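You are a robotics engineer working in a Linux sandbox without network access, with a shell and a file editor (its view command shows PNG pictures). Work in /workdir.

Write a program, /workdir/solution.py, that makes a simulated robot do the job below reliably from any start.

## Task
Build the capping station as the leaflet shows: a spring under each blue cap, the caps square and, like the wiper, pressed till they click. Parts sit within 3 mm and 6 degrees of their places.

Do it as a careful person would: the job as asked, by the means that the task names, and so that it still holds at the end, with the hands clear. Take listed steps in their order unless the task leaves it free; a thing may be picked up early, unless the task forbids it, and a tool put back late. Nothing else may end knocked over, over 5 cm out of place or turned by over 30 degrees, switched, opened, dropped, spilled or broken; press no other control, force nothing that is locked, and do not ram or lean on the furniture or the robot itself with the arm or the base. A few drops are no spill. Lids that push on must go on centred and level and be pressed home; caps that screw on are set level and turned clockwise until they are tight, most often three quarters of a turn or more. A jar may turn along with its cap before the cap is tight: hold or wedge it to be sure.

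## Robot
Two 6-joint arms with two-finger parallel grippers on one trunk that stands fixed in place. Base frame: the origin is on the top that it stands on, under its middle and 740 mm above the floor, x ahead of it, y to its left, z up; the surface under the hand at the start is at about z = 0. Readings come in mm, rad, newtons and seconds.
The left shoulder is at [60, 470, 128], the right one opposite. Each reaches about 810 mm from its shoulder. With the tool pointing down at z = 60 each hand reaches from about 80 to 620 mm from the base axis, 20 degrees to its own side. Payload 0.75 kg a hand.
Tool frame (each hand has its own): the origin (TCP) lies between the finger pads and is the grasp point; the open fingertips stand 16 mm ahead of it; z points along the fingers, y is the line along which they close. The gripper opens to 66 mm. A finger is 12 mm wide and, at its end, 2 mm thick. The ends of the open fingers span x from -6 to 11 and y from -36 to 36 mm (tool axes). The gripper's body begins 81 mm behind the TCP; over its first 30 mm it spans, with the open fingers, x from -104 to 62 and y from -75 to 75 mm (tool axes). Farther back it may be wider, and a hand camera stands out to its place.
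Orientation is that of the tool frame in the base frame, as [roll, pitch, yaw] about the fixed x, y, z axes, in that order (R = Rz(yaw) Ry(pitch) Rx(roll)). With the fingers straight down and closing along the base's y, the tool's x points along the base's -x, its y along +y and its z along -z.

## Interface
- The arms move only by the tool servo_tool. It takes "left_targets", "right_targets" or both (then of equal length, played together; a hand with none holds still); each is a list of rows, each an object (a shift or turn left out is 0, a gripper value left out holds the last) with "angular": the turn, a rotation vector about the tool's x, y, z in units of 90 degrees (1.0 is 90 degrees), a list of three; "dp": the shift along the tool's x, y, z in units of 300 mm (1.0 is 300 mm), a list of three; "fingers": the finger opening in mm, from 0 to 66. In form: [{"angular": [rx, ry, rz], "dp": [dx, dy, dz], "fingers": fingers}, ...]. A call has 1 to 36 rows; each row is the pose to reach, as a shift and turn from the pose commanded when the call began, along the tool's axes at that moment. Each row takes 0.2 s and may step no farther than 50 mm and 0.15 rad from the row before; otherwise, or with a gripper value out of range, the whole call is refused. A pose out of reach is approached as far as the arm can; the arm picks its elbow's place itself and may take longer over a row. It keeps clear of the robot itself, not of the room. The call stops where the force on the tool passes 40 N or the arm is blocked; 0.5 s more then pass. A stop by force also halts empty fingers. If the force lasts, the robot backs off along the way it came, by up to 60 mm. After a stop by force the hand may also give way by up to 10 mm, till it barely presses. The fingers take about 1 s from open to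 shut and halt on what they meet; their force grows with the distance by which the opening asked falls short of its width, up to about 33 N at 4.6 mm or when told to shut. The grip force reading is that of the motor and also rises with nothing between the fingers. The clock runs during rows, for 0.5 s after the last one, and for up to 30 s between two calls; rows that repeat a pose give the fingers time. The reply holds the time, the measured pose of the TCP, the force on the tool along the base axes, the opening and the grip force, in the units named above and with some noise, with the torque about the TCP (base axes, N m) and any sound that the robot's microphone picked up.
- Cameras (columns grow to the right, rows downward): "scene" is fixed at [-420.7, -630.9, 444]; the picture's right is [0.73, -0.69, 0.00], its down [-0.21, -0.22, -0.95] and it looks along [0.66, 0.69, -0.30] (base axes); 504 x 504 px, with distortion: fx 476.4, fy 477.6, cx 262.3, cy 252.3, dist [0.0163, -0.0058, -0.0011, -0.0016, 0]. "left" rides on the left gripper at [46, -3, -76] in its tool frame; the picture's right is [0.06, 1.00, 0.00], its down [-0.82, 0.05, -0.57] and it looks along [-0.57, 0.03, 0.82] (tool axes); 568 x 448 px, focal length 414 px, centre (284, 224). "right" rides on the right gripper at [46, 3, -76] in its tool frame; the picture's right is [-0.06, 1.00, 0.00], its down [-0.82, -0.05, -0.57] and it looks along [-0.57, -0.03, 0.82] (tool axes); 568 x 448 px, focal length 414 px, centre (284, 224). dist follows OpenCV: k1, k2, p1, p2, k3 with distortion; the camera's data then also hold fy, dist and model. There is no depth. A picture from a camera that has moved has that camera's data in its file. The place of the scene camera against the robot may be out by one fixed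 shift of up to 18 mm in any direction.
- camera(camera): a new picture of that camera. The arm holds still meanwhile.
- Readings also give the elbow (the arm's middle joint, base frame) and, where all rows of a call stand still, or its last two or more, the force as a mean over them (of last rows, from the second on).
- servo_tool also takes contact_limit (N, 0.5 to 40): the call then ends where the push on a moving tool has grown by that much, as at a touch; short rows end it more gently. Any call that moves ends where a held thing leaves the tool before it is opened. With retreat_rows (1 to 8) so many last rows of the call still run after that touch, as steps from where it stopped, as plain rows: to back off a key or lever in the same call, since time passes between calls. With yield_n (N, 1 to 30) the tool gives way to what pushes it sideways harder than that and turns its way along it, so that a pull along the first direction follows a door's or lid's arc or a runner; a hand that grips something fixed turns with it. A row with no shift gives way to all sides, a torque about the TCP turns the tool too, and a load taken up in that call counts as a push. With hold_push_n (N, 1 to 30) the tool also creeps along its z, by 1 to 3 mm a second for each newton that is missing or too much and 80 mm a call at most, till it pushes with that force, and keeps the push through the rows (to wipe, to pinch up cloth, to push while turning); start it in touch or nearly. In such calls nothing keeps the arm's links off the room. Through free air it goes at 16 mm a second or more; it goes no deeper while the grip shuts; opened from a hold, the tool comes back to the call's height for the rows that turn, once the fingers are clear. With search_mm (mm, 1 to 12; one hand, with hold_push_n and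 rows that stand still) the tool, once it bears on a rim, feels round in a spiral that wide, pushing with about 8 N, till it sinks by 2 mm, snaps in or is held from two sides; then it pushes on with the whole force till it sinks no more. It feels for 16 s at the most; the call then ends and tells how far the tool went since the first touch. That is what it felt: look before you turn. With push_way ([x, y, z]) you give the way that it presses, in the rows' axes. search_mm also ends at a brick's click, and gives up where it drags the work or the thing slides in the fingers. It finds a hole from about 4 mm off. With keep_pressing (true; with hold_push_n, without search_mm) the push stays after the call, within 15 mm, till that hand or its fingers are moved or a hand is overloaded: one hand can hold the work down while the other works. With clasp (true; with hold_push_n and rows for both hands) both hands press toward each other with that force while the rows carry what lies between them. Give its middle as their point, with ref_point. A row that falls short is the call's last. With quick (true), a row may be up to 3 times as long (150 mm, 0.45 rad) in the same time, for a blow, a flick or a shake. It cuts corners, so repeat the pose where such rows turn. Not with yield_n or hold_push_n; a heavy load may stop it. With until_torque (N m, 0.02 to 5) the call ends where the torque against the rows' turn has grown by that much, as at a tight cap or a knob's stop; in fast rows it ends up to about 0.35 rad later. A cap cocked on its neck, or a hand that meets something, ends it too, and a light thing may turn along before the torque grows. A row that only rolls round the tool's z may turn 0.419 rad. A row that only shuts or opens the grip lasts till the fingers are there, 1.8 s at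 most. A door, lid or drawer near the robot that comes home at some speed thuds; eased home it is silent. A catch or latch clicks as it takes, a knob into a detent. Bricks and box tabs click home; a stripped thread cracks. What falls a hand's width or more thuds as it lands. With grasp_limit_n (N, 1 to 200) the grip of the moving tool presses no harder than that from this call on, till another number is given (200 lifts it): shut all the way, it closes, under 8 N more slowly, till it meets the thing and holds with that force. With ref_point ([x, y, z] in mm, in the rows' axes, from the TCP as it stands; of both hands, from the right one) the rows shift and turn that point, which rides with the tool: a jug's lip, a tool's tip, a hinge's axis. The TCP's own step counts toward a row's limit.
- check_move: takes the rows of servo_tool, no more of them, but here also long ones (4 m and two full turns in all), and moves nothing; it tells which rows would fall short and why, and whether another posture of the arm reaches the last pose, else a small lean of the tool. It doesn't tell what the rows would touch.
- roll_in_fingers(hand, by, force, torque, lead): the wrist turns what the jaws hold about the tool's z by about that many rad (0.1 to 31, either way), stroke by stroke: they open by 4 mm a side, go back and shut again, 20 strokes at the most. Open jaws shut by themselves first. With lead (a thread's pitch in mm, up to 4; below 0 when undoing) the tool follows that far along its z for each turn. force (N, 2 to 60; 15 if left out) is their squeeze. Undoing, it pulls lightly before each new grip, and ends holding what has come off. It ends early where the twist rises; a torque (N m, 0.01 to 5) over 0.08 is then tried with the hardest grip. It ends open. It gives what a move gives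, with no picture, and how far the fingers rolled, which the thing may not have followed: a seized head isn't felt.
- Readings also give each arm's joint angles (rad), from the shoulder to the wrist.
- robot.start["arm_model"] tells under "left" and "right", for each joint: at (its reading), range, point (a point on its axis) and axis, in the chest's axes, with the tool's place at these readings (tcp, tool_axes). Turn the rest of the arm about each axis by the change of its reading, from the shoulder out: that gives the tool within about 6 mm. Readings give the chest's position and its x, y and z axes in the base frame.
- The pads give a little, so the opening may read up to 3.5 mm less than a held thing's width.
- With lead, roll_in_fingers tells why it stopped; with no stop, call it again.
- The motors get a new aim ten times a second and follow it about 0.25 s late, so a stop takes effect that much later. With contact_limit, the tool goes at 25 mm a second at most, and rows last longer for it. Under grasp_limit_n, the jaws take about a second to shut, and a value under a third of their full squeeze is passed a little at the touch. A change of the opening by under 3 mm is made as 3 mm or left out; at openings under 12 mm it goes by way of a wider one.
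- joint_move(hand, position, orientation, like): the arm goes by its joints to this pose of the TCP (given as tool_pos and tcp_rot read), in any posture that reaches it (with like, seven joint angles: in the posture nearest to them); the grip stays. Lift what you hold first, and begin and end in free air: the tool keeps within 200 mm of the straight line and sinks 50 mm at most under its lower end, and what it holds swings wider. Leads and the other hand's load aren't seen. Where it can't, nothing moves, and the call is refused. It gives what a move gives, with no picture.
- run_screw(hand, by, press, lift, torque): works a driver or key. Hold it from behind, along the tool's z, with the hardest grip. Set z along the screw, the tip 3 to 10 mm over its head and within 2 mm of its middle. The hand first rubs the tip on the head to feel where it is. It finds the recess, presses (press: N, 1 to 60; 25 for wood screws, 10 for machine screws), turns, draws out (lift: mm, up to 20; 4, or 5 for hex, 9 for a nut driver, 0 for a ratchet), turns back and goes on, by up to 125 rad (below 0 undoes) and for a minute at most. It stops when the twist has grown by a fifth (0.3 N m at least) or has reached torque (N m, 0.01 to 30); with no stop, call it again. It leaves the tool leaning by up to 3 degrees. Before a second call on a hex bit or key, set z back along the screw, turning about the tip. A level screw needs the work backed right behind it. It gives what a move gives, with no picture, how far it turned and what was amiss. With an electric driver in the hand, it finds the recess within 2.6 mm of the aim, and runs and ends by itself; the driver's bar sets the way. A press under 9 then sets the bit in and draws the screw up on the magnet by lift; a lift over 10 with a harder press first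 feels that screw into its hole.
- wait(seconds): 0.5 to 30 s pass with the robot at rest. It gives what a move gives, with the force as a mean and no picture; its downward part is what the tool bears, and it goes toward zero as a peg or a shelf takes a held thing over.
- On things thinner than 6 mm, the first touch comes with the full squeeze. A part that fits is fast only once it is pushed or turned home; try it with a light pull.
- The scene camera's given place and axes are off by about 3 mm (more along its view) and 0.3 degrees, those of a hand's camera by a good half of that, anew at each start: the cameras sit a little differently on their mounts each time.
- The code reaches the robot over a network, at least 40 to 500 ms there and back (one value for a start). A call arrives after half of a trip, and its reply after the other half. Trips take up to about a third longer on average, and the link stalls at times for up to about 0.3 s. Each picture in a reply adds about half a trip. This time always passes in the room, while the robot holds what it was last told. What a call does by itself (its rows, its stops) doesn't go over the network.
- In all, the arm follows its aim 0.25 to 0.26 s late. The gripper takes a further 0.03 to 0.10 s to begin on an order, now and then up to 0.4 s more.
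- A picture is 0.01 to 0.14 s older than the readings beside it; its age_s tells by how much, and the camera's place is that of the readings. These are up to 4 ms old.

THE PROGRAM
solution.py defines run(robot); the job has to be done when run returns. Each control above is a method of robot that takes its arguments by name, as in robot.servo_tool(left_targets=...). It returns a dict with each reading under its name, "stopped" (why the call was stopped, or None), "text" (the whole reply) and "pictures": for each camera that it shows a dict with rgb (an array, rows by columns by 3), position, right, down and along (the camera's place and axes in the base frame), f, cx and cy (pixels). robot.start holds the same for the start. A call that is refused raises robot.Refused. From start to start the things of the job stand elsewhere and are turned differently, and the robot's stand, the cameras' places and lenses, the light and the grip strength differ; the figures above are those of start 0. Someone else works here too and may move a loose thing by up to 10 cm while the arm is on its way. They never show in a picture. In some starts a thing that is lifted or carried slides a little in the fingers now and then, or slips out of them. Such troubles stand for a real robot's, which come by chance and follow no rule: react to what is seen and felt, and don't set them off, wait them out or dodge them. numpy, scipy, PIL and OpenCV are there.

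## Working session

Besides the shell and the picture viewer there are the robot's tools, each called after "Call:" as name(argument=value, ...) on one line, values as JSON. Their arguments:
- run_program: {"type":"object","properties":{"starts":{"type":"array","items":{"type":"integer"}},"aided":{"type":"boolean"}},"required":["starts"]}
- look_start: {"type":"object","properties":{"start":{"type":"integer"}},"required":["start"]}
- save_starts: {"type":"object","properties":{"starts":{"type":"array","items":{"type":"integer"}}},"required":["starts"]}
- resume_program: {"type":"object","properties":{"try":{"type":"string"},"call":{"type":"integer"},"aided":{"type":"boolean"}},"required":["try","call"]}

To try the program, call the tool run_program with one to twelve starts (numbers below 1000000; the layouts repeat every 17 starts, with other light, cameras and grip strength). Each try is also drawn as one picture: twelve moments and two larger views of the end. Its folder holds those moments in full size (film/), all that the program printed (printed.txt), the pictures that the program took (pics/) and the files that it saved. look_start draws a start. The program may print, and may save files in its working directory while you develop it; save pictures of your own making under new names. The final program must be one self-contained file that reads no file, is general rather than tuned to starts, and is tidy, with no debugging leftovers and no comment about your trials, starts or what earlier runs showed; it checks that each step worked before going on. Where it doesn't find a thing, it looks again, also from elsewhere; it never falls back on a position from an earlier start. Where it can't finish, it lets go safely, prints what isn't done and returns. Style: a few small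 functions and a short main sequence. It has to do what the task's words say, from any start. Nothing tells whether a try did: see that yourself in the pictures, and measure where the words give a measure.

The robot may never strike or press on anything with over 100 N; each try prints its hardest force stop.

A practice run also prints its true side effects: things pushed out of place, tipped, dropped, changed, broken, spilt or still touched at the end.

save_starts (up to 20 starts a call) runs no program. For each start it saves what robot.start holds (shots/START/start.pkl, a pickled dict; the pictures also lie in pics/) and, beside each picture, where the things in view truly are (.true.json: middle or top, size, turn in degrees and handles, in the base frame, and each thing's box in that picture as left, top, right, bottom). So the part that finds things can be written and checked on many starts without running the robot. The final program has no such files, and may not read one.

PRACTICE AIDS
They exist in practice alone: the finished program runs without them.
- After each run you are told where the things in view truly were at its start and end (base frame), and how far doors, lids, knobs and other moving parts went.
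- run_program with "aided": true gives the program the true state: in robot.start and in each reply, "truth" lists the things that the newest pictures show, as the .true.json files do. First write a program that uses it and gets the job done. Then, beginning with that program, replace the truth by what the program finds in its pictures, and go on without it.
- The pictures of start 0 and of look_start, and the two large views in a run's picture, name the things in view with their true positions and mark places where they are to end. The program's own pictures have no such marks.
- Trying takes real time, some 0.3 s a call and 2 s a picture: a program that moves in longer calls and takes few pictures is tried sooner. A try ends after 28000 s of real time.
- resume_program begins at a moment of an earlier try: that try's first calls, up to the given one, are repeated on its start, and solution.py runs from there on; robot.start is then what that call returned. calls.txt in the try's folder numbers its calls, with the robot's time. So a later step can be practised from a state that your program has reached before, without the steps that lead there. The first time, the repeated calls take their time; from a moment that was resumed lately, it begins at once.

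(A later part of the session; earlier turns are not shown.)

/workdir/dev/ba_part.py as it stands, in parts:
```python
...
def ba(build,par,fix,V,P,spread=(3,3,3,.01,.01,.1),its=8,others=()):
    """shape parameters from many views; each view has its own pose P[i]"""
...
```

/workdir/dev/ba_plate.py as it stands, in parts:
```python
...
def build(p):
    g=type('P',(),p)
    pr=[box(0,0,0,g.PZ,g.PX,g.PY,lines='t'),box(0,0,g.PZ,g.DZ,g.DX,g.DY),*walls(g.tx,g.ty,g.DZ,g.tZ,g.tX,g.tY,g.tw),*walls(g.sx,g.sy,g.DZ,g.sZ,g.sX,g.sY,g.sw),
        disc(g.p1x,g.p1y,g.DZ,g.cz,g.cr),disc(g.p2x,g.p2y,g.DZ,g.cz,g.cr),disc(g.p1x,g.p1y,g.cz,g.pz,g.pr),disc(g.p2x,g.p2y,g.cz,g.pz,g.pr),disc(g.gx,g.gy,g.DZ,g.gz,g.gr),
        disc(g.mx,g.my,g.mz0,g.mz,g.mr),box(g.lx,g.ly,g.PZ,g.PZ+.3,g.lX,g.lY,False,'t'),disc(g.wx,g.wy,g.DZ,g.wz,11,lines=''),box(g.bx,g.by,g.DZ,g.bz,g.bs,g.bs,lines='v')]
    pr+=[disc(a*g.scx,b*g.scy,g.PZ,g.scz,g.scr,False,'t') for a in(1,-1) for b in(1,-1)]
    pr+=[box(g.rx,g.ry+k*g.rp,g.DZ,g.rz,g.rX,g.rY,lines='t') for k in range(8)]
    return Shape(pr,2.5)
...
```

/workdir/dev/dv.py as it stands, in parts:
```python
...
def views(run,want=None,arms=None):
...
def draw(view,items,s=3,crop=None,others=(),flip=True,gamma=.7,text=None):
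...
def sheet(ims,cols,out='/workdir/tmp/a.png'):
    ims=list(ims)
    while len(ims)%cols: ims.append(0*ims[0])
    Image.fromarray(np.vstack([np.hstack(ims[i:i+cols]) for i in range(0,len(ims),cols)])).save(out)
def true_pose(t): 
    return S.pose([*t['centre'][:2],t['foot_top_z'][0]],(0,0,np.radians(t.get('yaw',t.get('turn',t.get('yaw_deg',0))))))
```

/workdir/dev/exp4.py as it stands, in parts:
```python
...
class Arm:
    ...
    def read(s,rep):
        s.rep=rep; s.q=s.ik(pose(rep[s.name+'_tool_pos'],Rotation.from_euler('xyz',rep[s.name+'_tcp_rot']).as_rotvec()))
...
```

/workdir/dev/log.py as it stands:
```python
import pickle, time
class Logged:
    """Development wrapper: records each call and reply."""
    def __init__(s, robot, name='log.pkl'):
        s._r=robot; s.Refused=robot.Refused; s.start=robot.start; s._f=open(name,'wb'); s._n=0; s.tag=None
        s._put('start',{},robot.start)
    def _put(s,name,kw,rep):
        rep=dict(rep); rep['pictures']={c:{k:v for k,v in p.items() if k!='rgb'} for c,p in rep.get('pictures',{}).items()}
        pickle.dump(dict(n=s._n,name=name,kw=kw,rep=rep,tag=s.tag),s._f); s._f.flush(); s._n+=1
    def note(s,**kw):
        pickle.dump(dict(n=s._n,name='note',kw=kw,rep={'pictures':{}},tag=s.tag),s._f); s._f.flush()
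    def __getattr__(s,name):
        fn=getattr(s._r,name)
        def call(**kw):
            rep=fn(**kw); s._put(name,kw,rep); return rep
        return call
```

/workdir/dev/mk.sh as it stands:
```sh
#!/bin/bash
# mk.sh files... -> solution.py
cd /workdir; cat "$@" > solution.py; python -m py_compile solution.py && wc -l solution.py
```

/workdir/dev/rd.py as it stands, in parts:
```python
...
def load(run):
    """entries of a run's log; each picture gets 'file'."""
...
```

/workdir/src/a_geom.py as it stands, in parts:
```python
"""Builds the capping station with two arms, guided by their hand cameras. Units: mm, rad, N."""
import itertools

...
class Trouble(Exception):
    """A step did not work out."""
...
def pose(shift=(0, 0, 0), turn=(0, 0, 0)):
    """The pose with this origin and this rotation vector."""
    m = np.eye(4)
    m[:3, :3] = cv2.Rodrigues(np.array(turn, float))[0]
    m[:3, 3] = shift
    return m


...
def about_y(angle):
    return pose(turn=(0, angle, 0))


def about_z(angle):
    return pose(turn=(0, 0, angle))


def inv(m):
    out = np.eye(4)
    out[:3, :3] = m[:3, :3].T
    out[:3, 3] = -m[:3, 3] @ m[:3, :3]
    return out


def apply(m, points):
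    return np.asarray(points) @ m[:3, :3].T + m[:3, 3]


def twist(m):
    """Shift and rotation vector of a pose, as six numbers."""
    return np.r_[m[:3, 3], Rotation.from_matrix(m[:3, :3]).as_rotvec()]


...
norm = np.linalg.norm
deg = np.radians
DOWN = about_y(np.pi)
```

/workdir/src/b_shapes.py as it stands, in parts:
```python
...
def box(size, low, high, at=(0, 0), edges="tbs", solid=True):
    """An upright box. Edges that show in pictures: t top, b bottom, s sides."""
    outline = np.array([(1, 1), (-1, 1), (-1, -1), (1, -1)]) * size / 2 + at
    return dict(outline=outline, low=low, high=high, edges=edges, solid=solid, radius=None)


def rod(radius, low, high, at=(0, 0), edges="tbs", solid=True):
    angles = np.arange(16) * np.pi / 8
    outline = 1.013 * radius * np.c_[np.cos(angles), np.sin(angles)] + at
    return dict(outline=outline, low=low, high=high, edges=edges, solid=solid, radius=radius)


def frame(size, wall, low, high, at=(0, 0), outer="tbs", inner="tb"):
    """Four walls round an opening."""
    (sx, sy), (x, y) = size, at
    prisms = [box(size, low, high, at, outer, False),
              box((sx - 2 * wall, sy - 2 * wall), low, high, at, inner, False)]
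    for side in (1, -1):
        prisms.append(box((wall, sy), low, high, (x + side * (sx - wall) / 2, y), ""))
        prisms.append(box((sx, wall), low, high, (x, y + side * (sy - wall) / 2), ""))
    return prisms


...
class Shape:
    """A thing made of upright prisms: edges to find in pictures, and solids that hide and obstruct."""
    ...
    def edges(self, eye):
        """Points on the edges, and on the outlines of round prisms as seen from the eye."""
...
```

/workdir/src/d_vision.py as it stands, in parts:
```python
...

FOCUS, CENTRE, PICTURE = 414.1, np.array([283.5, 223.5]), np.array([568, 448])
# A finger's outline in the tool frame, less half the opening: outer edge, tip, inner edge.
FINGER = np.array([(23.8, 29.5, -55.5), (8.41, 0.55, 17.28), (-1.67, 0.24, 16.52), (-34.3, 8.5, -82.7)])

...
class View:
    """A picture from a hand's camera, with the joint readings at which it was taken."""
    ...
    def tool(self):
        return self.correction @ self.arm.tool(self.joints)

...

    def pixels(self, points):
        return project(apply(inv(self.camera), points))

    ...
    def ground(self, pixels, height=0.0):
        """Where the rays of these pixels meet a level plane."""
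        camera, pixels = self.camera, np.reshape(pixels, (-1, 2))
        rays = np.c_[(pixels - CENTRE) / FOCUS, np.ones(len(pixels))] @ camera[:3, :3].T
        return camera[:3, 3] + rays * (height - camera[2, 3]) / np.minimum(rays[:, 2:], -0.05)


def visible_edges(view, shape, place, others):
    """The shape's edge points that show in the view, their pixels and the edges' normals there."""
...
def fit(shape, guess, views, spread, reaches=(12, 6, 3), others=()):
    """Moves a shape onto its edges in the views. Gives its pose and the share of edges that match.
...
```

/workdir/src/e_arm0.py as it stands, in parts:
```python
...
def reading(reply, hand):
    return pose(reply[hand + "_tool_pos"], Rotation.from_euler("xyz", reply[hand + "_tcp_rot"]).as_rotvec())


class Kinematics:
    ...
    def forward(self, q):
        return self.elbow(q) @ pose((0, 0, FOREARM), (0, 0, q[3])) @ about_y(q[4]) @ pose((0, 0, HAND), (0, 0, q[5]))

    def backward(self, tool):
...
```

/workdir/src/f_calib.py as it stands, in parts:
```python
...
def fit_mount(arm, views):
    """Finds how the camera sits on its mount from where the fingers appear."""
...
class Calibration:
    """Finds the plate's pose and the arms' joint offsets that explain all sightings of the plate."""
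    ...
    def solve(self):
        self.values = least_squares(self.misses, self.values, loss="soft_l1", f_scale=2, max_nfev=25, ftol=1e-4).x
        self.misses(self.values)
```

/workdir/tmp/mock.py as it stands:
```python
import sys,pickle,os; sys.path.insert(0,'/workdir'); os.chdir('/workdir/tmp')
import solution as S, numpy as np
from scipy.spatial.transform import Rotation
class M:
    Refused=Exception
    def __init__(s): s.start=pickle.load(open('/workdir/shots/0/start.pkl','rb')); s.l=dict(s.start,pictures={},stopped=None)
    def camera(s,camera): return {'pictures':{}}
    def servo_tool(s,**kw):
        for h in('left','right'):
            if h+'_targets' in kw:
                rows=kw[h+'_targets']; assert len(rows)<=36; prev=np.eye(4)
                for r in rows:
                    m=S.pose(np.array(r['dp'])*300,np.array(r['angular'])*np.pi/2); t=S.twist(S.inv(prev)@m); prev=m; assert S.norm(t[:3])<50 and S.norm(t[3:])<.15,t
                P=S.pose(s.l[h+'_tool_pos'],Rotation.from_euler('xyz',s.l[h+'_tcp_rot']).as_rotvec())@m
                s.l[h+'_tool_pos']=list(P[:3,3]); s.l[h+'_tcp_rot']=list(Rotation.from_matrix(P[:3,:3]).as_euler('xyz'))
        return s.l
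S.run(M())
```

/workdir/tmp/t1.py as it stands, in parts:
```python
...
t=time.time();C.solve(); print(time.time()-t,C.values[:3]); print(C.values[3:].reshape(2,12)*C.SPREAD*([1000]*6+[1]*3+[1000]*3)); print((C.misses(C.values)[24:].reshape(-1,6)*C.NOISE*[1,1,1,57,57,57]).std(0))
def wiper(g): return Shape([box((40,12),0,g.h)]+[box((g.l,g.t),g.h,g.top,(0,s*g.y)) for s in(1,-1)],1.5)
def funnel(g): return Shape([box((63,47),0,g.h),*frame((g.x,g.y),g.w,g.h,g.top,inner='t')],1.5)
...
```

View /workdir/tmp/a.png

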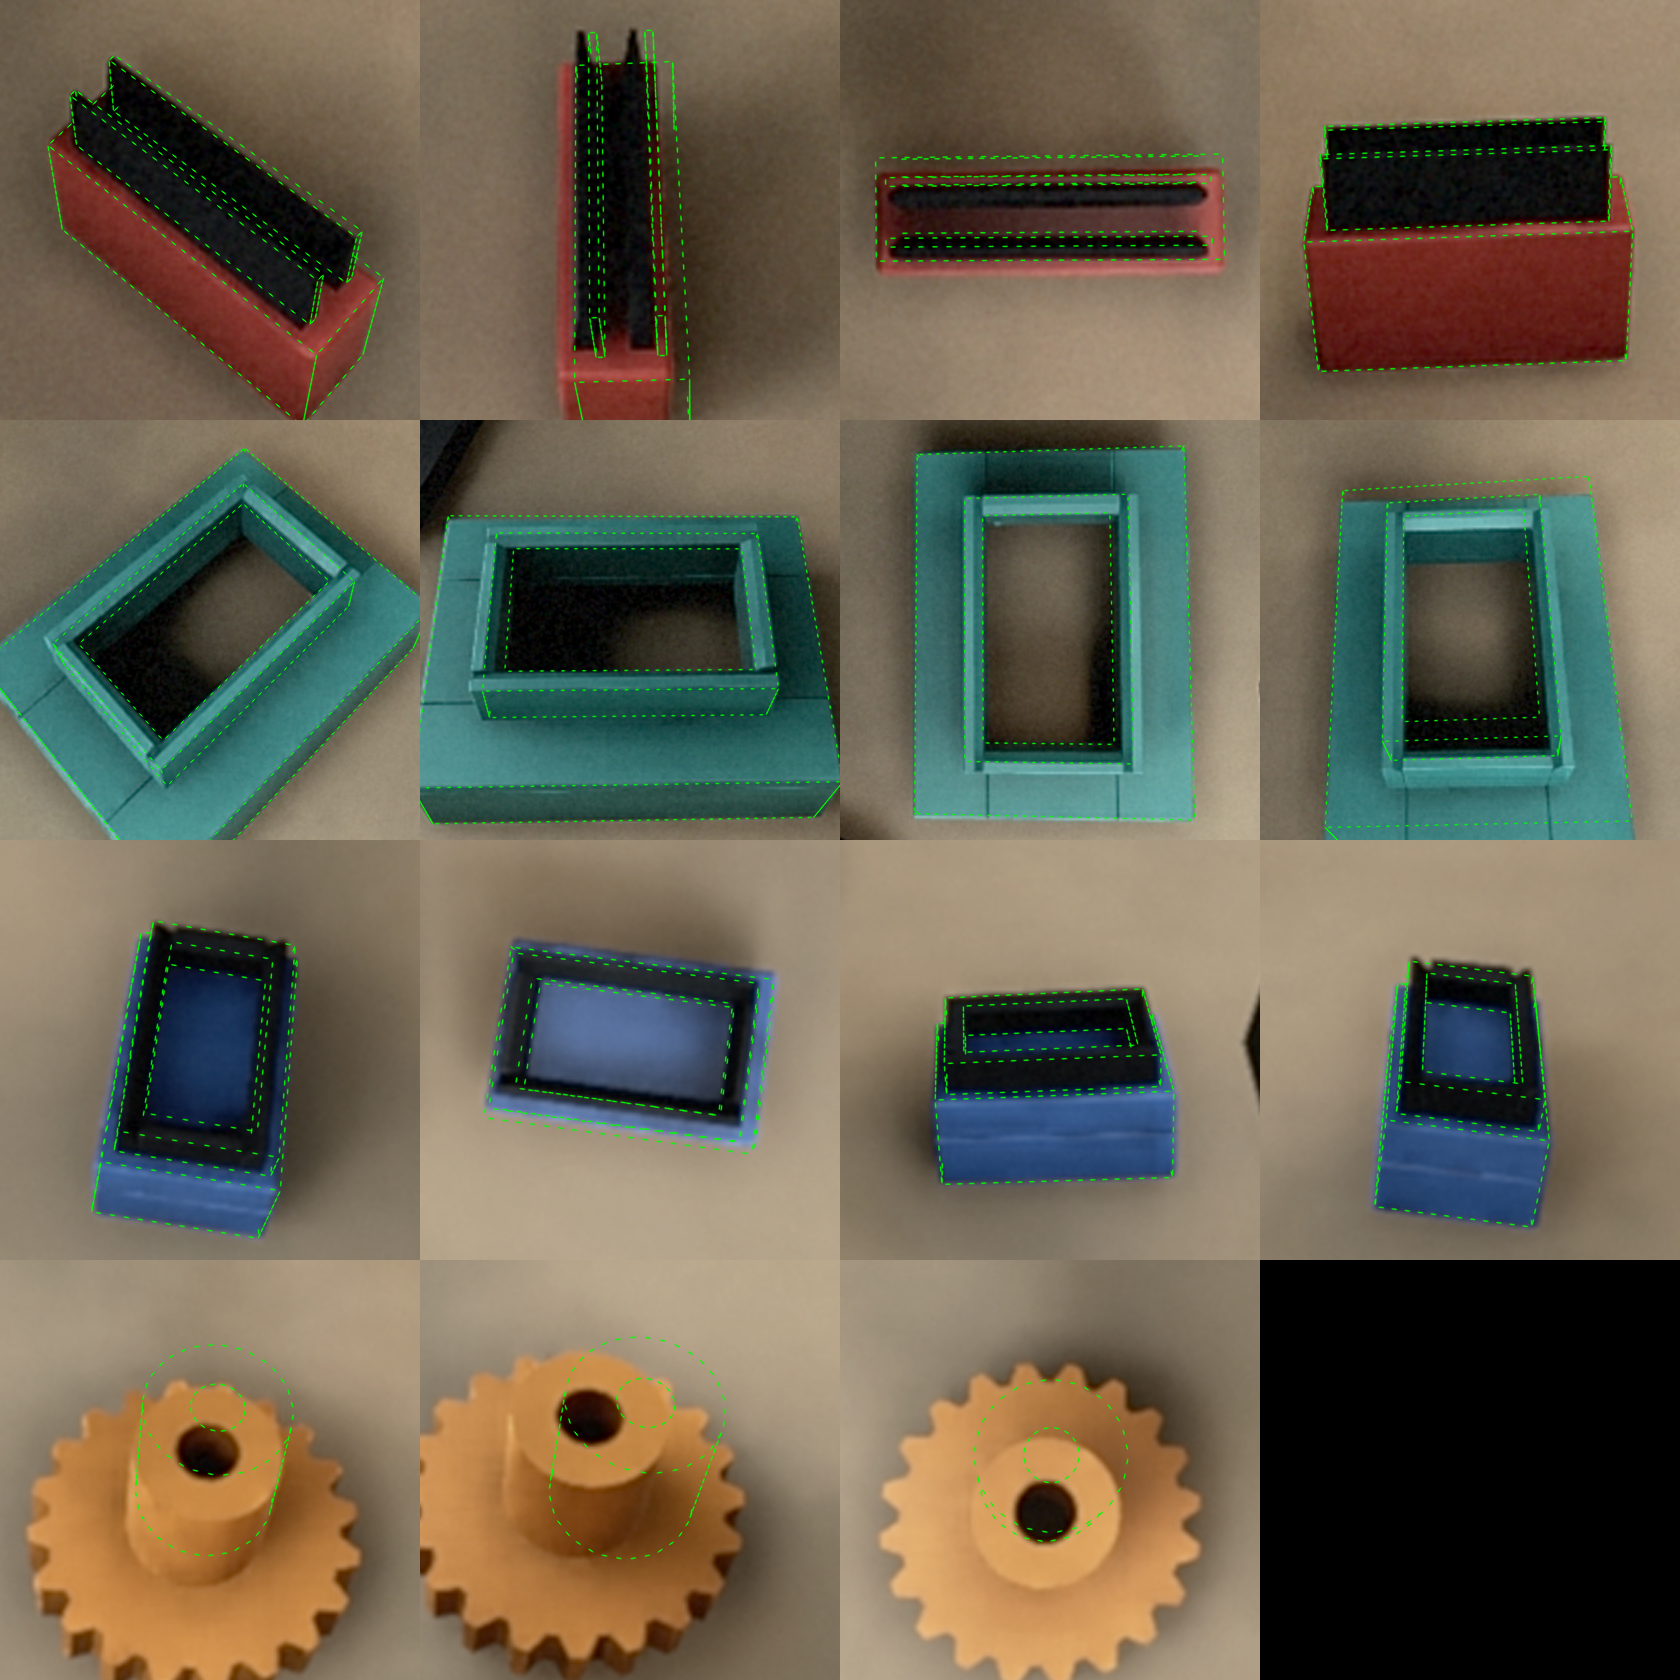

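```bash
cd /workdir; python - <<'E'
s=open('src/d_vision.py').read()
s=s.replace('''    def pixels(self, points):''','''    @functools.cached_property
    def strengths(self):
        """The strength of edges at each pixel, for eight directions of their normal, with a wide border."""
        gx, gy = (cv2.Sobel(self.image, -1, *axis, scale=1 / 8) for axis in ((1, 0), (0, 1)))
        slopes = np.array([norm(gx * np.cos(a) + gy * np.sin(a), axis=2) for a in np.arange(8) * np.pi / 8], np.float32)
        strengths = slopes / (slopes + 0.6) * slopes / (slopes.max(0) + 1e-6)
        maps = [np.where(self.free, cv2.dilate(s, np.ones((2, 2))), 0.25) for s in strengths]
        return np.pad(maps, ((0, 0), (BORDER, BORDER), (BORDER, BORDER)), constant_values=0.25).astype(np.float16)

    def pixels(self, points):''')
s=s.replace('''np.array([568, 448])
''','''np.array([568, 448])
BORDER = 60
''')
s+='''

def search(shape, guesses, view, reach, others=(), count=3):
    """Slides each guess over the table by up to so many pixels. Gives those that meet the most edges."""
    results = []
    for guess in guesses:
        points, pixels, normals = visible_edges(view, shape, guess, others)
        if len(points) < 15:
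            continue
        total = np.zeros((2 * reach + 1, 2 * reach + 1), np.float32)
        bins = np.round(np.arctan2(normals[:, 1], normals[:, 0]) * 8 / np.pi).astype(int) % 8
        for k, (column, row) in zip(bins, np.ceil(pixels).astype(int) + BORDER - reach):
            total += view.strengths[k, row:row + len(total), column:column + len(total)]
        row, column = np.unravel_index(total.argmax(), total.shape)
        middle = apply(guess, points.mean(0))
        moved = view.ground(view.pixels(middle) + (column - reach, row - reach), middle[2])[0]
        results.append(((total.max() - 0.25 * len(points)) / len(points) ** 0.75, pose(moved - middle) @ guess))
    return [place for _, place in sorted(results, key=lambda r: -r[0])[:count]]


def locate(shape, guesses, views, reach, spread, others=()):
    """The best fit that a search in the last view leads to, and its share of matching edges."""
    fits = [fit(shape, guess, views, spread, (5, 3), others) for guess in search(shape, guesses, views[-1], reach, others)]
    return max(fits, key=lambda f: f[1], default=(guesses[0], 0.0))
'''
open('src/d_vision.py','w').write(s)
s=open('src/a_geom.py').read().replace("import itertools","import functools\nimport itertools"); open('src/a_geom.py','w').write(s)
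s=open('src/b_shapes.py').read()
s=s.replace('''def frame(''','''def cog(count, root, tip, low, high):
    """The toothed outline of a gear."""
    angles = (np.arange(count)[:, None] + (-0.36, -0.13, 0.13, 0.36)).ravel() * 2 * np.pi / count
    outline = np.tile((root, tip, tip, root), count)[:, None] * np.c_[np.cos(angles), np.sin(angles)]
    return dict(outline=outline, low=low, high=high, edges="t", solid=False, radius=None)


def frame(''')
open('src/b_shapes.py','w').write(s)
s=open('tmp/t1.py').read()
a=s.index('def wiper')
s=s[:a]+'''def wiper(g): return Shape([box((40,12),0,g.h)]+[b for s in(1,-1) for b in(box((g.l,g.t),g.h,26,(0,s*g.y),'b'),box((g.l,.6),g.h,g.top,(0,s*g.y),'ts'))],1.5)
def funnel(g): return Shape([box((63,47),0,g.h),*frame((g.x,g.y),g.w,g.h,g.top,inner=''),box((g.x-2*g.w,g.y-2*g.w),g.h,g.ti,edges='t',solid=False)],1.5)
def cap(g): return Shape([box((28,18),0,g.h),*frame((g.x,g.y),g.w,g.h,g.top,inner='b')],1.5)
def gear(g): return Shape([rod(15.5,0,g.h,edges=''),cog(20,g.R0,g.R,0,g.h),rod(g.r,g.h,g.top),rod(g.b,g.h,g.top,edges='t',solid=False)],1.5)
def spring(g): return Shape([rod(g.r,g.lo,g.top,solid=True),rod(g.b,0,g.top,edges='t',solid=False)],1.)
ims=[]
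for name,build,par,fix in[('nozzle wiper',wiper,dict(h=21,l=35,t=2.5,y=3,top=31.5),[]),('spittoon funnel',funnel,dict(h=20,x=42,y=26,w=3,top=30,ti=28),[]),('nozzle cap',cap,dict(h=12,x=25.3,y=15.5,w=2.3,top=16.8),[]),('lift gear',gear,dict(R0=15.7,R=18,h=6,r=7.8,b=3.4,top=22),['R','top']),('cap spring',spring,dict(r=6,lo=.5,top=14.5,b=4.5),['r'])]:
    W=[v for v in V if v.tag==name]; P=[]; sh=build(type('P',(),par))
    ts=[t for t in W[0].truth if t['name']==name]; t=min(ts,key=lambda t:norm(t['centre']-W[0].tool[:3,3])); T0=true_pose(t)@about_z(np.pi/2)
    for v in W:
        t0=time.time(); p,sc=locate(sh,[T0@about_z(deg(a)) for a in range(-9,9,3)],[v],30,(2,2,2,.01,.01,.05)); P.append(p); print(name,p[:3,3]-T0[:3,3],twist(inv(T0)@p)[3:]*57,round(sc,2),round(time.time()-t0,2))
    sh=ba(build,par,fix,W,P); ims+=[draw(v,[(sh,p)],1.7 if 'fun' in name else 5 if 'spr' in name else 2.5,330) for v,p in (list(zip(W,P))*2)[-5:]]
sheet(ims,5)
'''
open('tmp/t1.py','w').write(s)
E
python tmp/t1.py | tail -30
```

```text
 [  54.26   24.03  -16.07 -138.71   12.96  -29.29    0.39    0.61   -0.66    1.26   -0.18   -0.67]]
[0.59 0.44 0.43 0.14 0.11 0.07]
nozzle wiper [-2.95  0.22 -2.07] [-0.44  0.12  0.33] 0.75 0.15
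nozzle wiper [-2.99  0.5  -1.3 ] [-0.21 -0.23  0.1 ] 0.72 0.13
nozzle wiper [-2.82  1.08 -1.6 ] [0.58 0.08 0.54] 0.64 0.12
nozzle wiper [-3.73  0.75 -0.34] [ 0.   -0.03  0.37] 0.85 0.11
nozzle wiper [-2.68  0.55 -0.88] [-1.04  0.08  0.65] 0.87 0.12
{'h': 20.72, 'l': 34.54, 't': 2.66, 'y': 3.03, 'top': 31.49} [0.85 0.71 0.65 0.87 0.91]
spittoon funnel [-5.61  1.36 -0.54] [ 0.41  0.06 -0.79] 0.7 0.12
spittoon funnel [-3.2   1.33 -0.87] [ 0.67 -0.7  -0.02] 0.63 0.13
spittoon funnel [-3.25  0.3  -1.41] [-0.86 -0.05 -0.29] 0.68 0.13
spittoon funnel [-3.11  0.61  1.45] [ 1.06 -0.56 -0.61] 0.68 0.12
spittoon funnel [-4.22  0.84  2.89] [ 0.48 -0.66 -0.18] 0.68 0.13
{'h': 18.53, 'x': 42.31, 'y': 26.27, 'w': 2.98, 'top': 29.6, 'ti': 28.01} [0.85 0.67 0.83 0.86 0.8 ]
nozzle cap [-1.75 -0.01 -1.85] [ 0.76 -0.05  0.09] 0.88 0.1
nozzle cap [-0.89  0.4  -2.19] [ 0.51  0.45 -0.67] 0.84 0.11
nozzle cap [-1.18  1.53 -2.59] [0.11 0.42 0.15] 0.92 0.1
nozzle cap [-2.89 -0.81 -3.29] [0.72 0.18 0.48] 0.78 0.1
nozzle cap [-2.58 -1.4  -2.28] [ 0.65 -0.22  0.54] 0.81 0.1
nozzle cap [-0.59  4.54 -0.81] [0.82 0.07 0.62] 0.86 0.11
{'h': 12.34, 'x': 25.12, 'y': 14.97, 'w': 2.32, 'top': 16.82} [0.88 0.9  0.98 0.95 0.77 0.86]
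lift gear [-6.86  0.12  3.  ] [ 0.18 -0.33  2.02] 0.77 0.1
lift gear [-6.91 -0.61  3.5 ] [ 0.48 -0.05  2.12] 0.74 0.1
lift gear [-5.67 -1.84  2.18] [-0.53  0.02  2.27] 0.8 0.1
{'R0': 15.96, 'R': 18.0, 'h': 7.17, 'r': 7.5, 'b': 3.08, 'top': 22.0} [0.92 0.91 1.  ]
cap spring [-3.7   0.9  -2.02] [ 0.24  0.16 -2.79] 0.78 0.1
cap spring [-3.72  1.57 -2.45] [ 0.01  0.08 -5.99] 0.76 0.09
cap spring [-4.49  1.28 -2.62] [ 0.   -0.    0.03] 0.8 0.09
cap spring [-4.53 -0.04 -0.54] [-0.09  0.29  5.88] 0.81 0.09
{'r': 6.0, 'lo': -1.35, 'top': 12.5, 'b': 4.81} [0.86 0.85 0.95 0.92]
```

View /workdir/tmp/a.png

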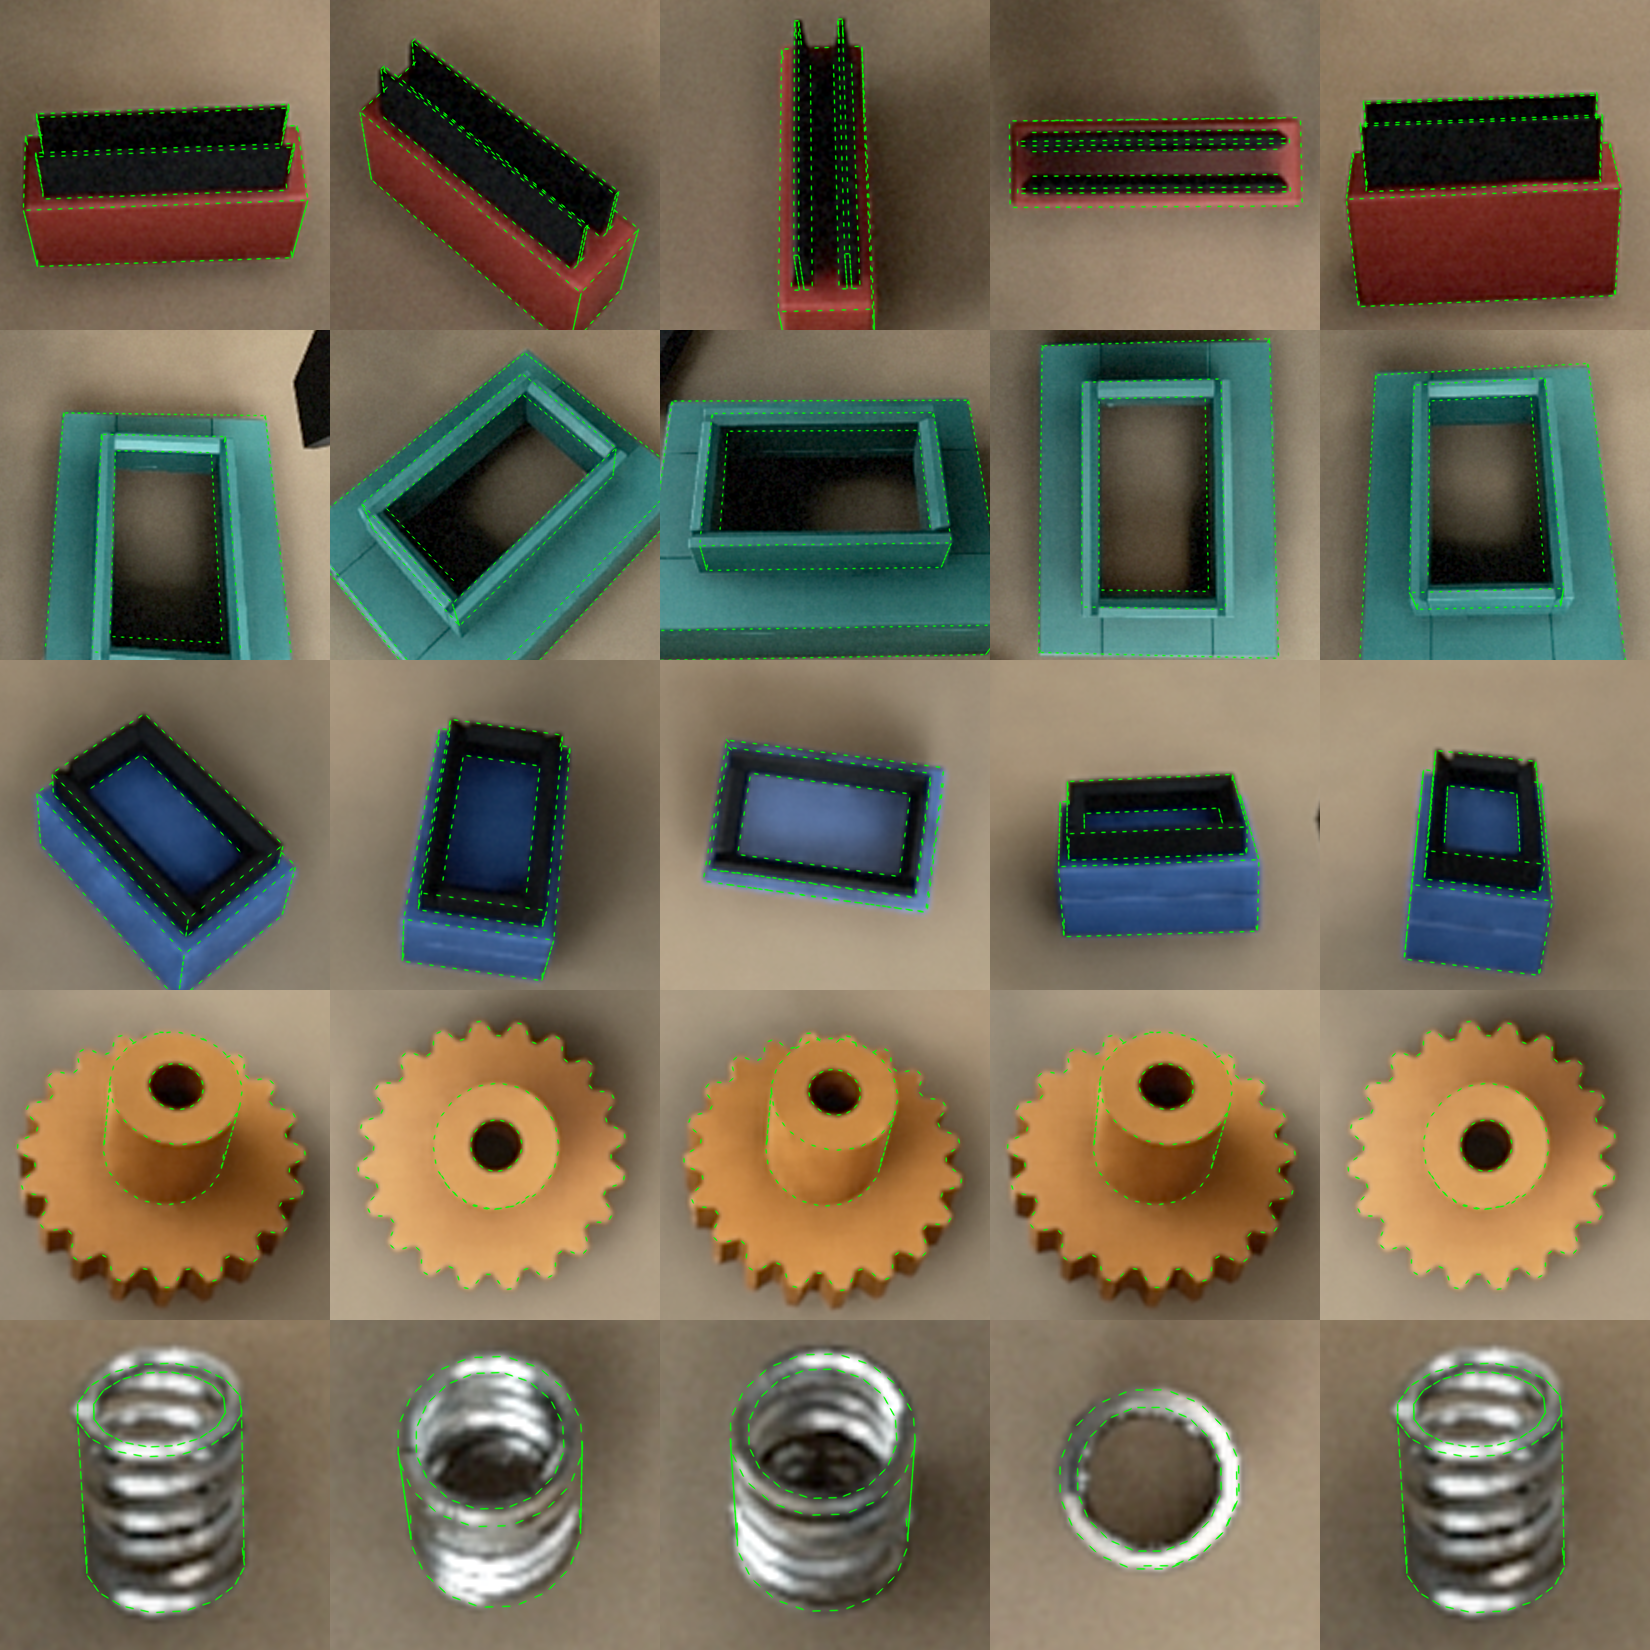

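```bash
cd /workdir
cat > tmp/t2.py <<'E'
import sys; sys.path.insert(0,'/workdir/dev')
from dv import *
import json
ims=[]
for s in range(17):
  for h in ('left','right'):
    rgb=np.array(Image.open(glob.glob(f'shots/{s}/pics/*{h}.png')[0]).convert('RGB'))
    L=np.log(cv2.GaussianBlur(rgb.astype(np.float32),(0,0),1.2)+6); u=L[...,0]-L[...,1]; v=L[...,2]-L[...,1]
    tan=(u-v>.3)&(u>0)&(v<-.1); tu,tv=np.median(u[tan]),np.median(v[tan]); tl=np.median(L[...,1][tan])
    white=(L[...,1]>tl+.45)&(abs(u-v)<.3)
    print(s,h,'table %.2f %.2f  sd %.3f %.3f L %.0f'%(tu,tv,u[tan].std(),v[tan].std(),np.exp(tl)),'white',np.round([np.median(u[white])-tu,np.median(v[white])-tv],2) if white.sum()>500 else '',end=' | ' if h=='left' else '\n')
    if h=='left' and s in(0,1,4,5,6,7): ims.append(np.dstack([(u-tu)*200+128,(L[...,1]-tl)*80+128,(v-tv)*200+128]).clip(0,255).astype(np.uint8))
sheet(ims,3)
E
python tmp/t2.py
```

```text
0 left table 0.18 -0.27  sd 0.044 0.046 L 122 white [-0.17  0.23] | 0 right table 0.16 -0.29  sd 0.052 0.072 L 112 white [-0.16  0.25]
1 left table 0.09 -0.26  sd 0.052 0.084 L 67 white [-0.19  0.27] | 1 right table 0.11 -0.25  sd 0.061 0.095 L 122 white [-0.15  0.23]
2 left table 0.20 -0.33  sd 0.062 0.066 L 108 white [-0.17  0.26] | 2 right table 0.20 -0.34  sd 0.052 0.083 L 124 white [-0.16  0.27]
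3 left table 0.17 -0.31  sd 0.046 0.044 L 110 white [-0.17  0.25] | 3 right table 0.18 -0.31  sd 0.045 0.059 L 110 white [-0.17  0.25]
4 left table 0.22 -0.35  sd 0.123 0.063 L 99 white [-0.19  0.25] | 4 right table 0.18 -0.35  sd 0.032 0.047 L 81 white [-0.17  0.27]
5 left table 0.16 -0.30  sd 0.073 0.040 L 100 white [-0.17  0.25] | 5 right table 0.20 -0.33  sd 0.033 0.060 L 117 white [-0.17  0.26]
6 left table 0.16 -0.28  sd 0.071 0.079 L 79 white [-0.17  0.23] | 6 right table 0.19 -0.28  sd 0.053 0.086 L 94 white [-0.17  0.23]
7 left table 0.20 -0.31  sd 0.088 0.094 L 111 white [-0.18  0.26] | 7 right table 0.19 -0.32  sd 0.072 0.105 L 148 white [-0.17  0.24]
8 left table 0.16 -0.29  sd 0.016 0.039 L 84 white  | 8 right table 0.16 -0.29  sd 0.042 0.061 L 95 white [-0.16  0.25]
9 left table 0.25 -0.32  sd 0.059 0.052 L 58 white [-0.19  0.25] | 9 right table 0.15 -0.28  sd 0.070 0.107 L 91 white [-0.18  0.23]
10 left table 0.21 -0.30  sd 0.106 0.048 L 77 white [-0.2   0.25] | 10 right table 0.21 -0.36  sd 0.053 0.072 L 85 white [-0.18  0.29]
11 left table 0.11 -0.27  sd 0.020 0.035 L 125 white  | 11 right table 0.14 -0.29  sd 0.051 0.072 L 99 white [-0.13  0.24]
12 left table 0.17 -0.22  sd 0.056 0.084 L 89 white [-0.18  0.22] | 12 right table 0.20 -0.27  sd 0.057 0.073 L 100 white 
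13 left table 0.15 -0.26  sd 0.049 0.049 L 97 white [-0.18  0.25] | 13 right table 0.18 -0.30  sd 0.065 0.091 L 119 white [-0.16  0.24]
14 left table 0.15 -0.33  sd 0.052 0.056 L 100 white [-0.19  0.27] | 14 right table 0.18 -0.33  sd 0.046 0.072 L 116 white [-0.17  0.27]
15 left table 0.16 -0.29  sd 0.044 0.026 L 91 white  | 15 right table 0.13 -0.28  sd 0.051 0.060 L 97 white 
16 left table 0.22 -0.35  sd 0.067 0.070 L 100 white [-0.18  0.26] | 16 right table 0.24 -0.34  sd 0.049 0.076 L 130 white [-0.21  0.25]
```

```bash
cd /workdir; cat > src/e_arm1.py <<'E'


SLACK = np.array([3.5, 11, 8, 3, 3, 3]) / 1000  # how far each joint trails its command


class Arm(Kinematics):
    def __init__(self, robot, hand):
        super().__init__(robot.start, hand)
        self.robot, self.held, self.tint = robot, None, np.zeros(2)
        self.read(robot.start)
        self.aim = self.joints

    def read(self, reply):
        self.joints = self.backward(reading(reply, self.hand))
        self.opening = reply[self.hand + "_opening"]
        self.force = np.array(reply[self.hand + "_wrist_force"])
        self.text = reply["text"]

    @property
    def now(self):
        return self.tool(self.joints)

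    def look(self):
        return View(self, self.robot.camera(camera=self.hand)["pictures"][self.hand]["rgb"])

    def send(self, aims, fingers=None, **options):
        """Commands these joint positions, one a row. Gives the reason if the arm was stopped."""
        for first in range(0, len(aims), 36):
            part, base = aims[first:first + 36], inv(self.forward(self.aim))
            steps = [twist(base @ self.forward(aim)) for aim in part]
            rows = [dict(dp=list(s[:3] / 300), angular=list(s[3:] / (np.pi / 2))) for s in steps]
            if fingers is not None:
                rows[0]["fingers"] = float(fingers)
            reply = self.robot.servo_tool(**{self.hand + "_targets": rows}, **options)
            self.read(reply)
            self.aim = self.joints if reply["stopped"] else part[-1]
            if reply["stopped"]:
                return reply["stopped"]
        return None

    def rows(self, start, end, pace):
        """Joint positions from start to end, at most about pace mm apart and gentle at both ends."""
        a, b = self.forward(start), self.forward(end)
        turn = abs(end - start)[[0, 3, 5]].sum() + abs((end - start)[[1, 2, 4]].sum())
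        count = int(1.6 * max(norm(a[:3, 3] - b[:3, 3]) * (1 + 0.1 * abs(end[0] - start[0])) / pace, turn / 0.13)) + 2
        return [start + (end - start) * (1 - np.cos(np.pi * i / count)) / 2 for i in range(1, count + 1)]

    def follow(self, path, fingers=None, pace=40):
        """Goes through free air along these joint positions."""
        last = path[-1] - ([self.joints] + path)[-2]
        stops = [self.aim] + path[:-1] + [path[-1] + SLACK * np.clip(last / (4 * SLACK), -1, 1)]
        stopped = self.send([row for a, b in zip(stops, stops[1:]) for row in self.rows(a, b, pace)], fingers)
        self.aim = self.aim.clip(self.joints - 1.5 * SLACK, self.joints + 1.5 * SLACK)
        if stopped:
            raise Trouble(f"the {self.hand} arm was stopped: {stopped}")
E
cat > dev/exp5.py <<'E'
def run(robot):
    robot=Logged(robot); L,R=Arm(robot,'left'),Arm(robot,'right')
    L.follow([L.solve(pose((250,230,240),(0,0,-np.pi/2))@about_y(deg(-45))@DOWN)])
    for yaw,f in((0,66),(90,66),(180,66),(90,20),(0,20)):
        R.follow([R.solve(pose((250,-100,130),(0,0,deg(yaw)))@DOWN)],f); robot.tag=(yaw,f); L.look(); print(R.now[:3,3],R.joints)
E
dev/mk.sh src/*.py dev/log.py dev/exp5.py; sed -i 's/def camera(s,camera): return .*/def camera(s,camera): return {"pictures":{camera:s.start["pictures"][camera]}}/' tmp/mock.py; python tmp/mock.py
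```

```text
483 solution.py
[ 248.15308924 -100.91062454  123.12800999] [ 1.09989644e+00  2.39673560e-01  1.60935852e+00 -1.15566297e-03
  1.30856057e+00  1.09939644e+00]
[250.4544831  -99.79025017 131.72518089] [ 1.09552144e+00  2.25923560e-01  1.59935852e+00  2.88915741e-04
  1.31231057e+00 -4.77399883e-01]
[ 249.88592155 -100.05355771  129.56914718] [ 1.09661519e+00  2.29361060e-01  1.60185852e+00 -7.22289353e-05
  1.31137307e+00 -2.04819621e+00]
[250.02849108 -99.98668057 130.10774096] [ 1.09634176e+00  2.28501685e-01  1.60123352e+00  1.80572338e-05
  1.31160745e+00 -4.71399883e-01]
[ 249.99287544 -100.00333423  129.97306649] [ 1.09641012e+00  2.28716529e-01  1.60138977e+00 -4.51430846e-06
  1.31154885e+00  1.09939644e+00]
```

Call:
run_program(starts=[0])

```text
start 0: the program ran to its end; ended at 37 s after 12 calls; force stops 0; side effects: none; picture: runs/009_start0/film.png
truly, at the start (base frame, mm): lift gear middle [144.0, -7.0, 11.0], turned -115.0 degrees; waste ink pad middle [435.0, 43.0, 17.0], turned -146.0 degrees; spittoon funnel middle [127.0, 322.0, 15.0], turned 64.0 degrees; cap sled middle [84.0, 102.0, 17.0], turned -99.0 degrees; cap spring middle [264.0, 204.0, 8.0], turned 101.0 degrees; cap spring middle [255.0, -128.0, 8.0], turned -20.0 degrees; cap spring middle [423.0, -57.0, 8.0], turned 28.0 degrees; cap spring middle [365.0, -93.0, 8.0], turned 170.0 degrees; nozzle wiper middle [342.0, 280.0, 16.0], turned 140.0 degrees; nozzle cap middle [288.0, -259.0, 9.0], turned 89.0 degrees; nozzle cap middle [427.0, -114.0, 9.0], turned 60.0 degrees; nozzle cap middle [507.0, -270.0, 9.0], turned 34.0 degrees; nozzle cap middle [222.0, -195.0, 9.0], turned -78.0 degrees; peg strip middle [375.0, -255.0, 8.0], turned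 -90.0 degrees; station leaflet middle [619.0, 59.0, 133.0], turned -87.0 degrees
truly, at the end (base frame, mm): lift gear middle [144.0, -7.0, 11.0], turned -115.0 degrees; waste ink pad middle [435.0, 43.0, 17.0], turned -146.0 degrees; spittoon funnel middle [127.0, 322.0, 15.0], turned 64.0 degrees; cap sled middle [84.0, 102.0, 17.0], turned -99.0 degrees; cap spring middle [264.0, 204.0, 8.0], turned 101.0 degrees; cap spring middle [255.0, -128.0, 8.0], turned -20.0 degrees; cap spring middle [423.0, -57.0, 8.0], turned 28.0 degrees; cap spring middle [365.0, -93.0, 8.0], turned 170.0 degrees; nozzle wiper middle [342.0, 280.0, 16.0], turned 140.0 degrees; nozzle cap middle [288.0, -259.0, 9.0], turned 89.0 degrees; nozzle cap middle [427.0, -114.0, 9.0], turned 60.0 degrees; nozzle cap middle [507.0, -270.0, 9.0], turned 34.0 degrees; nozzle cap middle [222.0, -195.0, 9.0], turned -78.0 degrees; peg strip middle [375.0, -255.0, 8.0], turned -90.0 degrees; station leaflet middle [619.0, 59.0, 133.0], turned -87.0 degrees
[ 251.2 -101.   125. ] [ 1.09569112  0.23969069  1.6028251  -0.00637562  1.31119768  1.10195769]
[ 250.3 -101.3  124. ] [ 1.09803568  0.23964041  1.60638459 -0.00798283  1.30960696 -0.46344616]
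[ 249.7 -100.8  124.8] [ 1.09742814  0.2393985   1.60394538 -0.00272742  1.31217117 -2.0434758 ]
[ 249.7 -100.8  125.6] [ 1.09776949  0.2387771   1.60207872 -0.00345857  1.31479932 -0.48389875]
[250.  -99.7 126.1] [ 1.09731629e+00  2.37239019e-01  1.60251571e+00 -1.27374892e-03
  1.30861675e+00  1.09705135e+00]
```

```bash
cd /workdir; cat > tmp/cal0.py <<'E'
import sys; sys.path.insert(0,'/workdir/dev')
from ba_part import *
arms,V=views('004'); par,PV=pickle.load(open('tmp/plate.pkl','rb')); M={s['n']:m for s,m in PV}
for h,a in arms.items(): fit_mount(a,[v for v in V if v.arm is a and v.tag=='plate'][:5])
C=Calibration(list(arms.values()))
for v in V:
    if v.n in M: C.add(v,v.camera@M[v.n])
C.solve()
E
cat tmp/cal0.py > tmp/t3.py; cat >> tmp/t3.py <<'E'
_,W=views('009',arms=arms); L={e['n']:e for e in rd.load('009')}; ims=[]
for v in W[:4]:
    Tt=arms['right'].tool(arms['right'].backward(reading(L[v.n-1]['rep'],'right')))
    # rectify onto the tool's middle plane
    ax=0 if v.tag[0]!=90 else 1; s=2.4; g=np.mgrid[-260:30:1/s,-170:170:1/s]; P=np.zeros(g.shape[1:]+(3,)); P[...,2]=g[0]; P[...,ax]=g[1]
    px=v.pixels(apply(Tt,P)).astype(np.float32); im=cv2.remap((255*(v.rgb/255.)**.5).astype(np.uint8),px,None,cv2.INTER_CUBIC)
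    for z in range(-240,30,40): cv2.line(im,(0,int((z+260)*s)),(2000,int((z+260)*s)),(0,255,0),1); cv2.putText(im,str(z),(2,int((z+260)*s)-2),0,.5,(255,255,0))
    for x in range(-160,170,40): cv2.line(im,(int((x+170)*s),0),(int((x+170)*s),2000),(0,255,0),1); cv2.putText(im,str(x),(int((x+170)*s),12),0,.5,(255,255,0))
    ims.append(im); print(v.tag,apply(inv(Tt),v.camera[:3,3]))
sheet(ims,2)
E
python tmp/t3.py
```

```text
(0, 66) [ -53.92  403.53 -172.04]
(90, 66) [-404.06  -53.69 -173.54]
(180, 66) [  56.83 -404.07 -171.84]
(90, 20) [-403.76  -61.21 -170.85]
```

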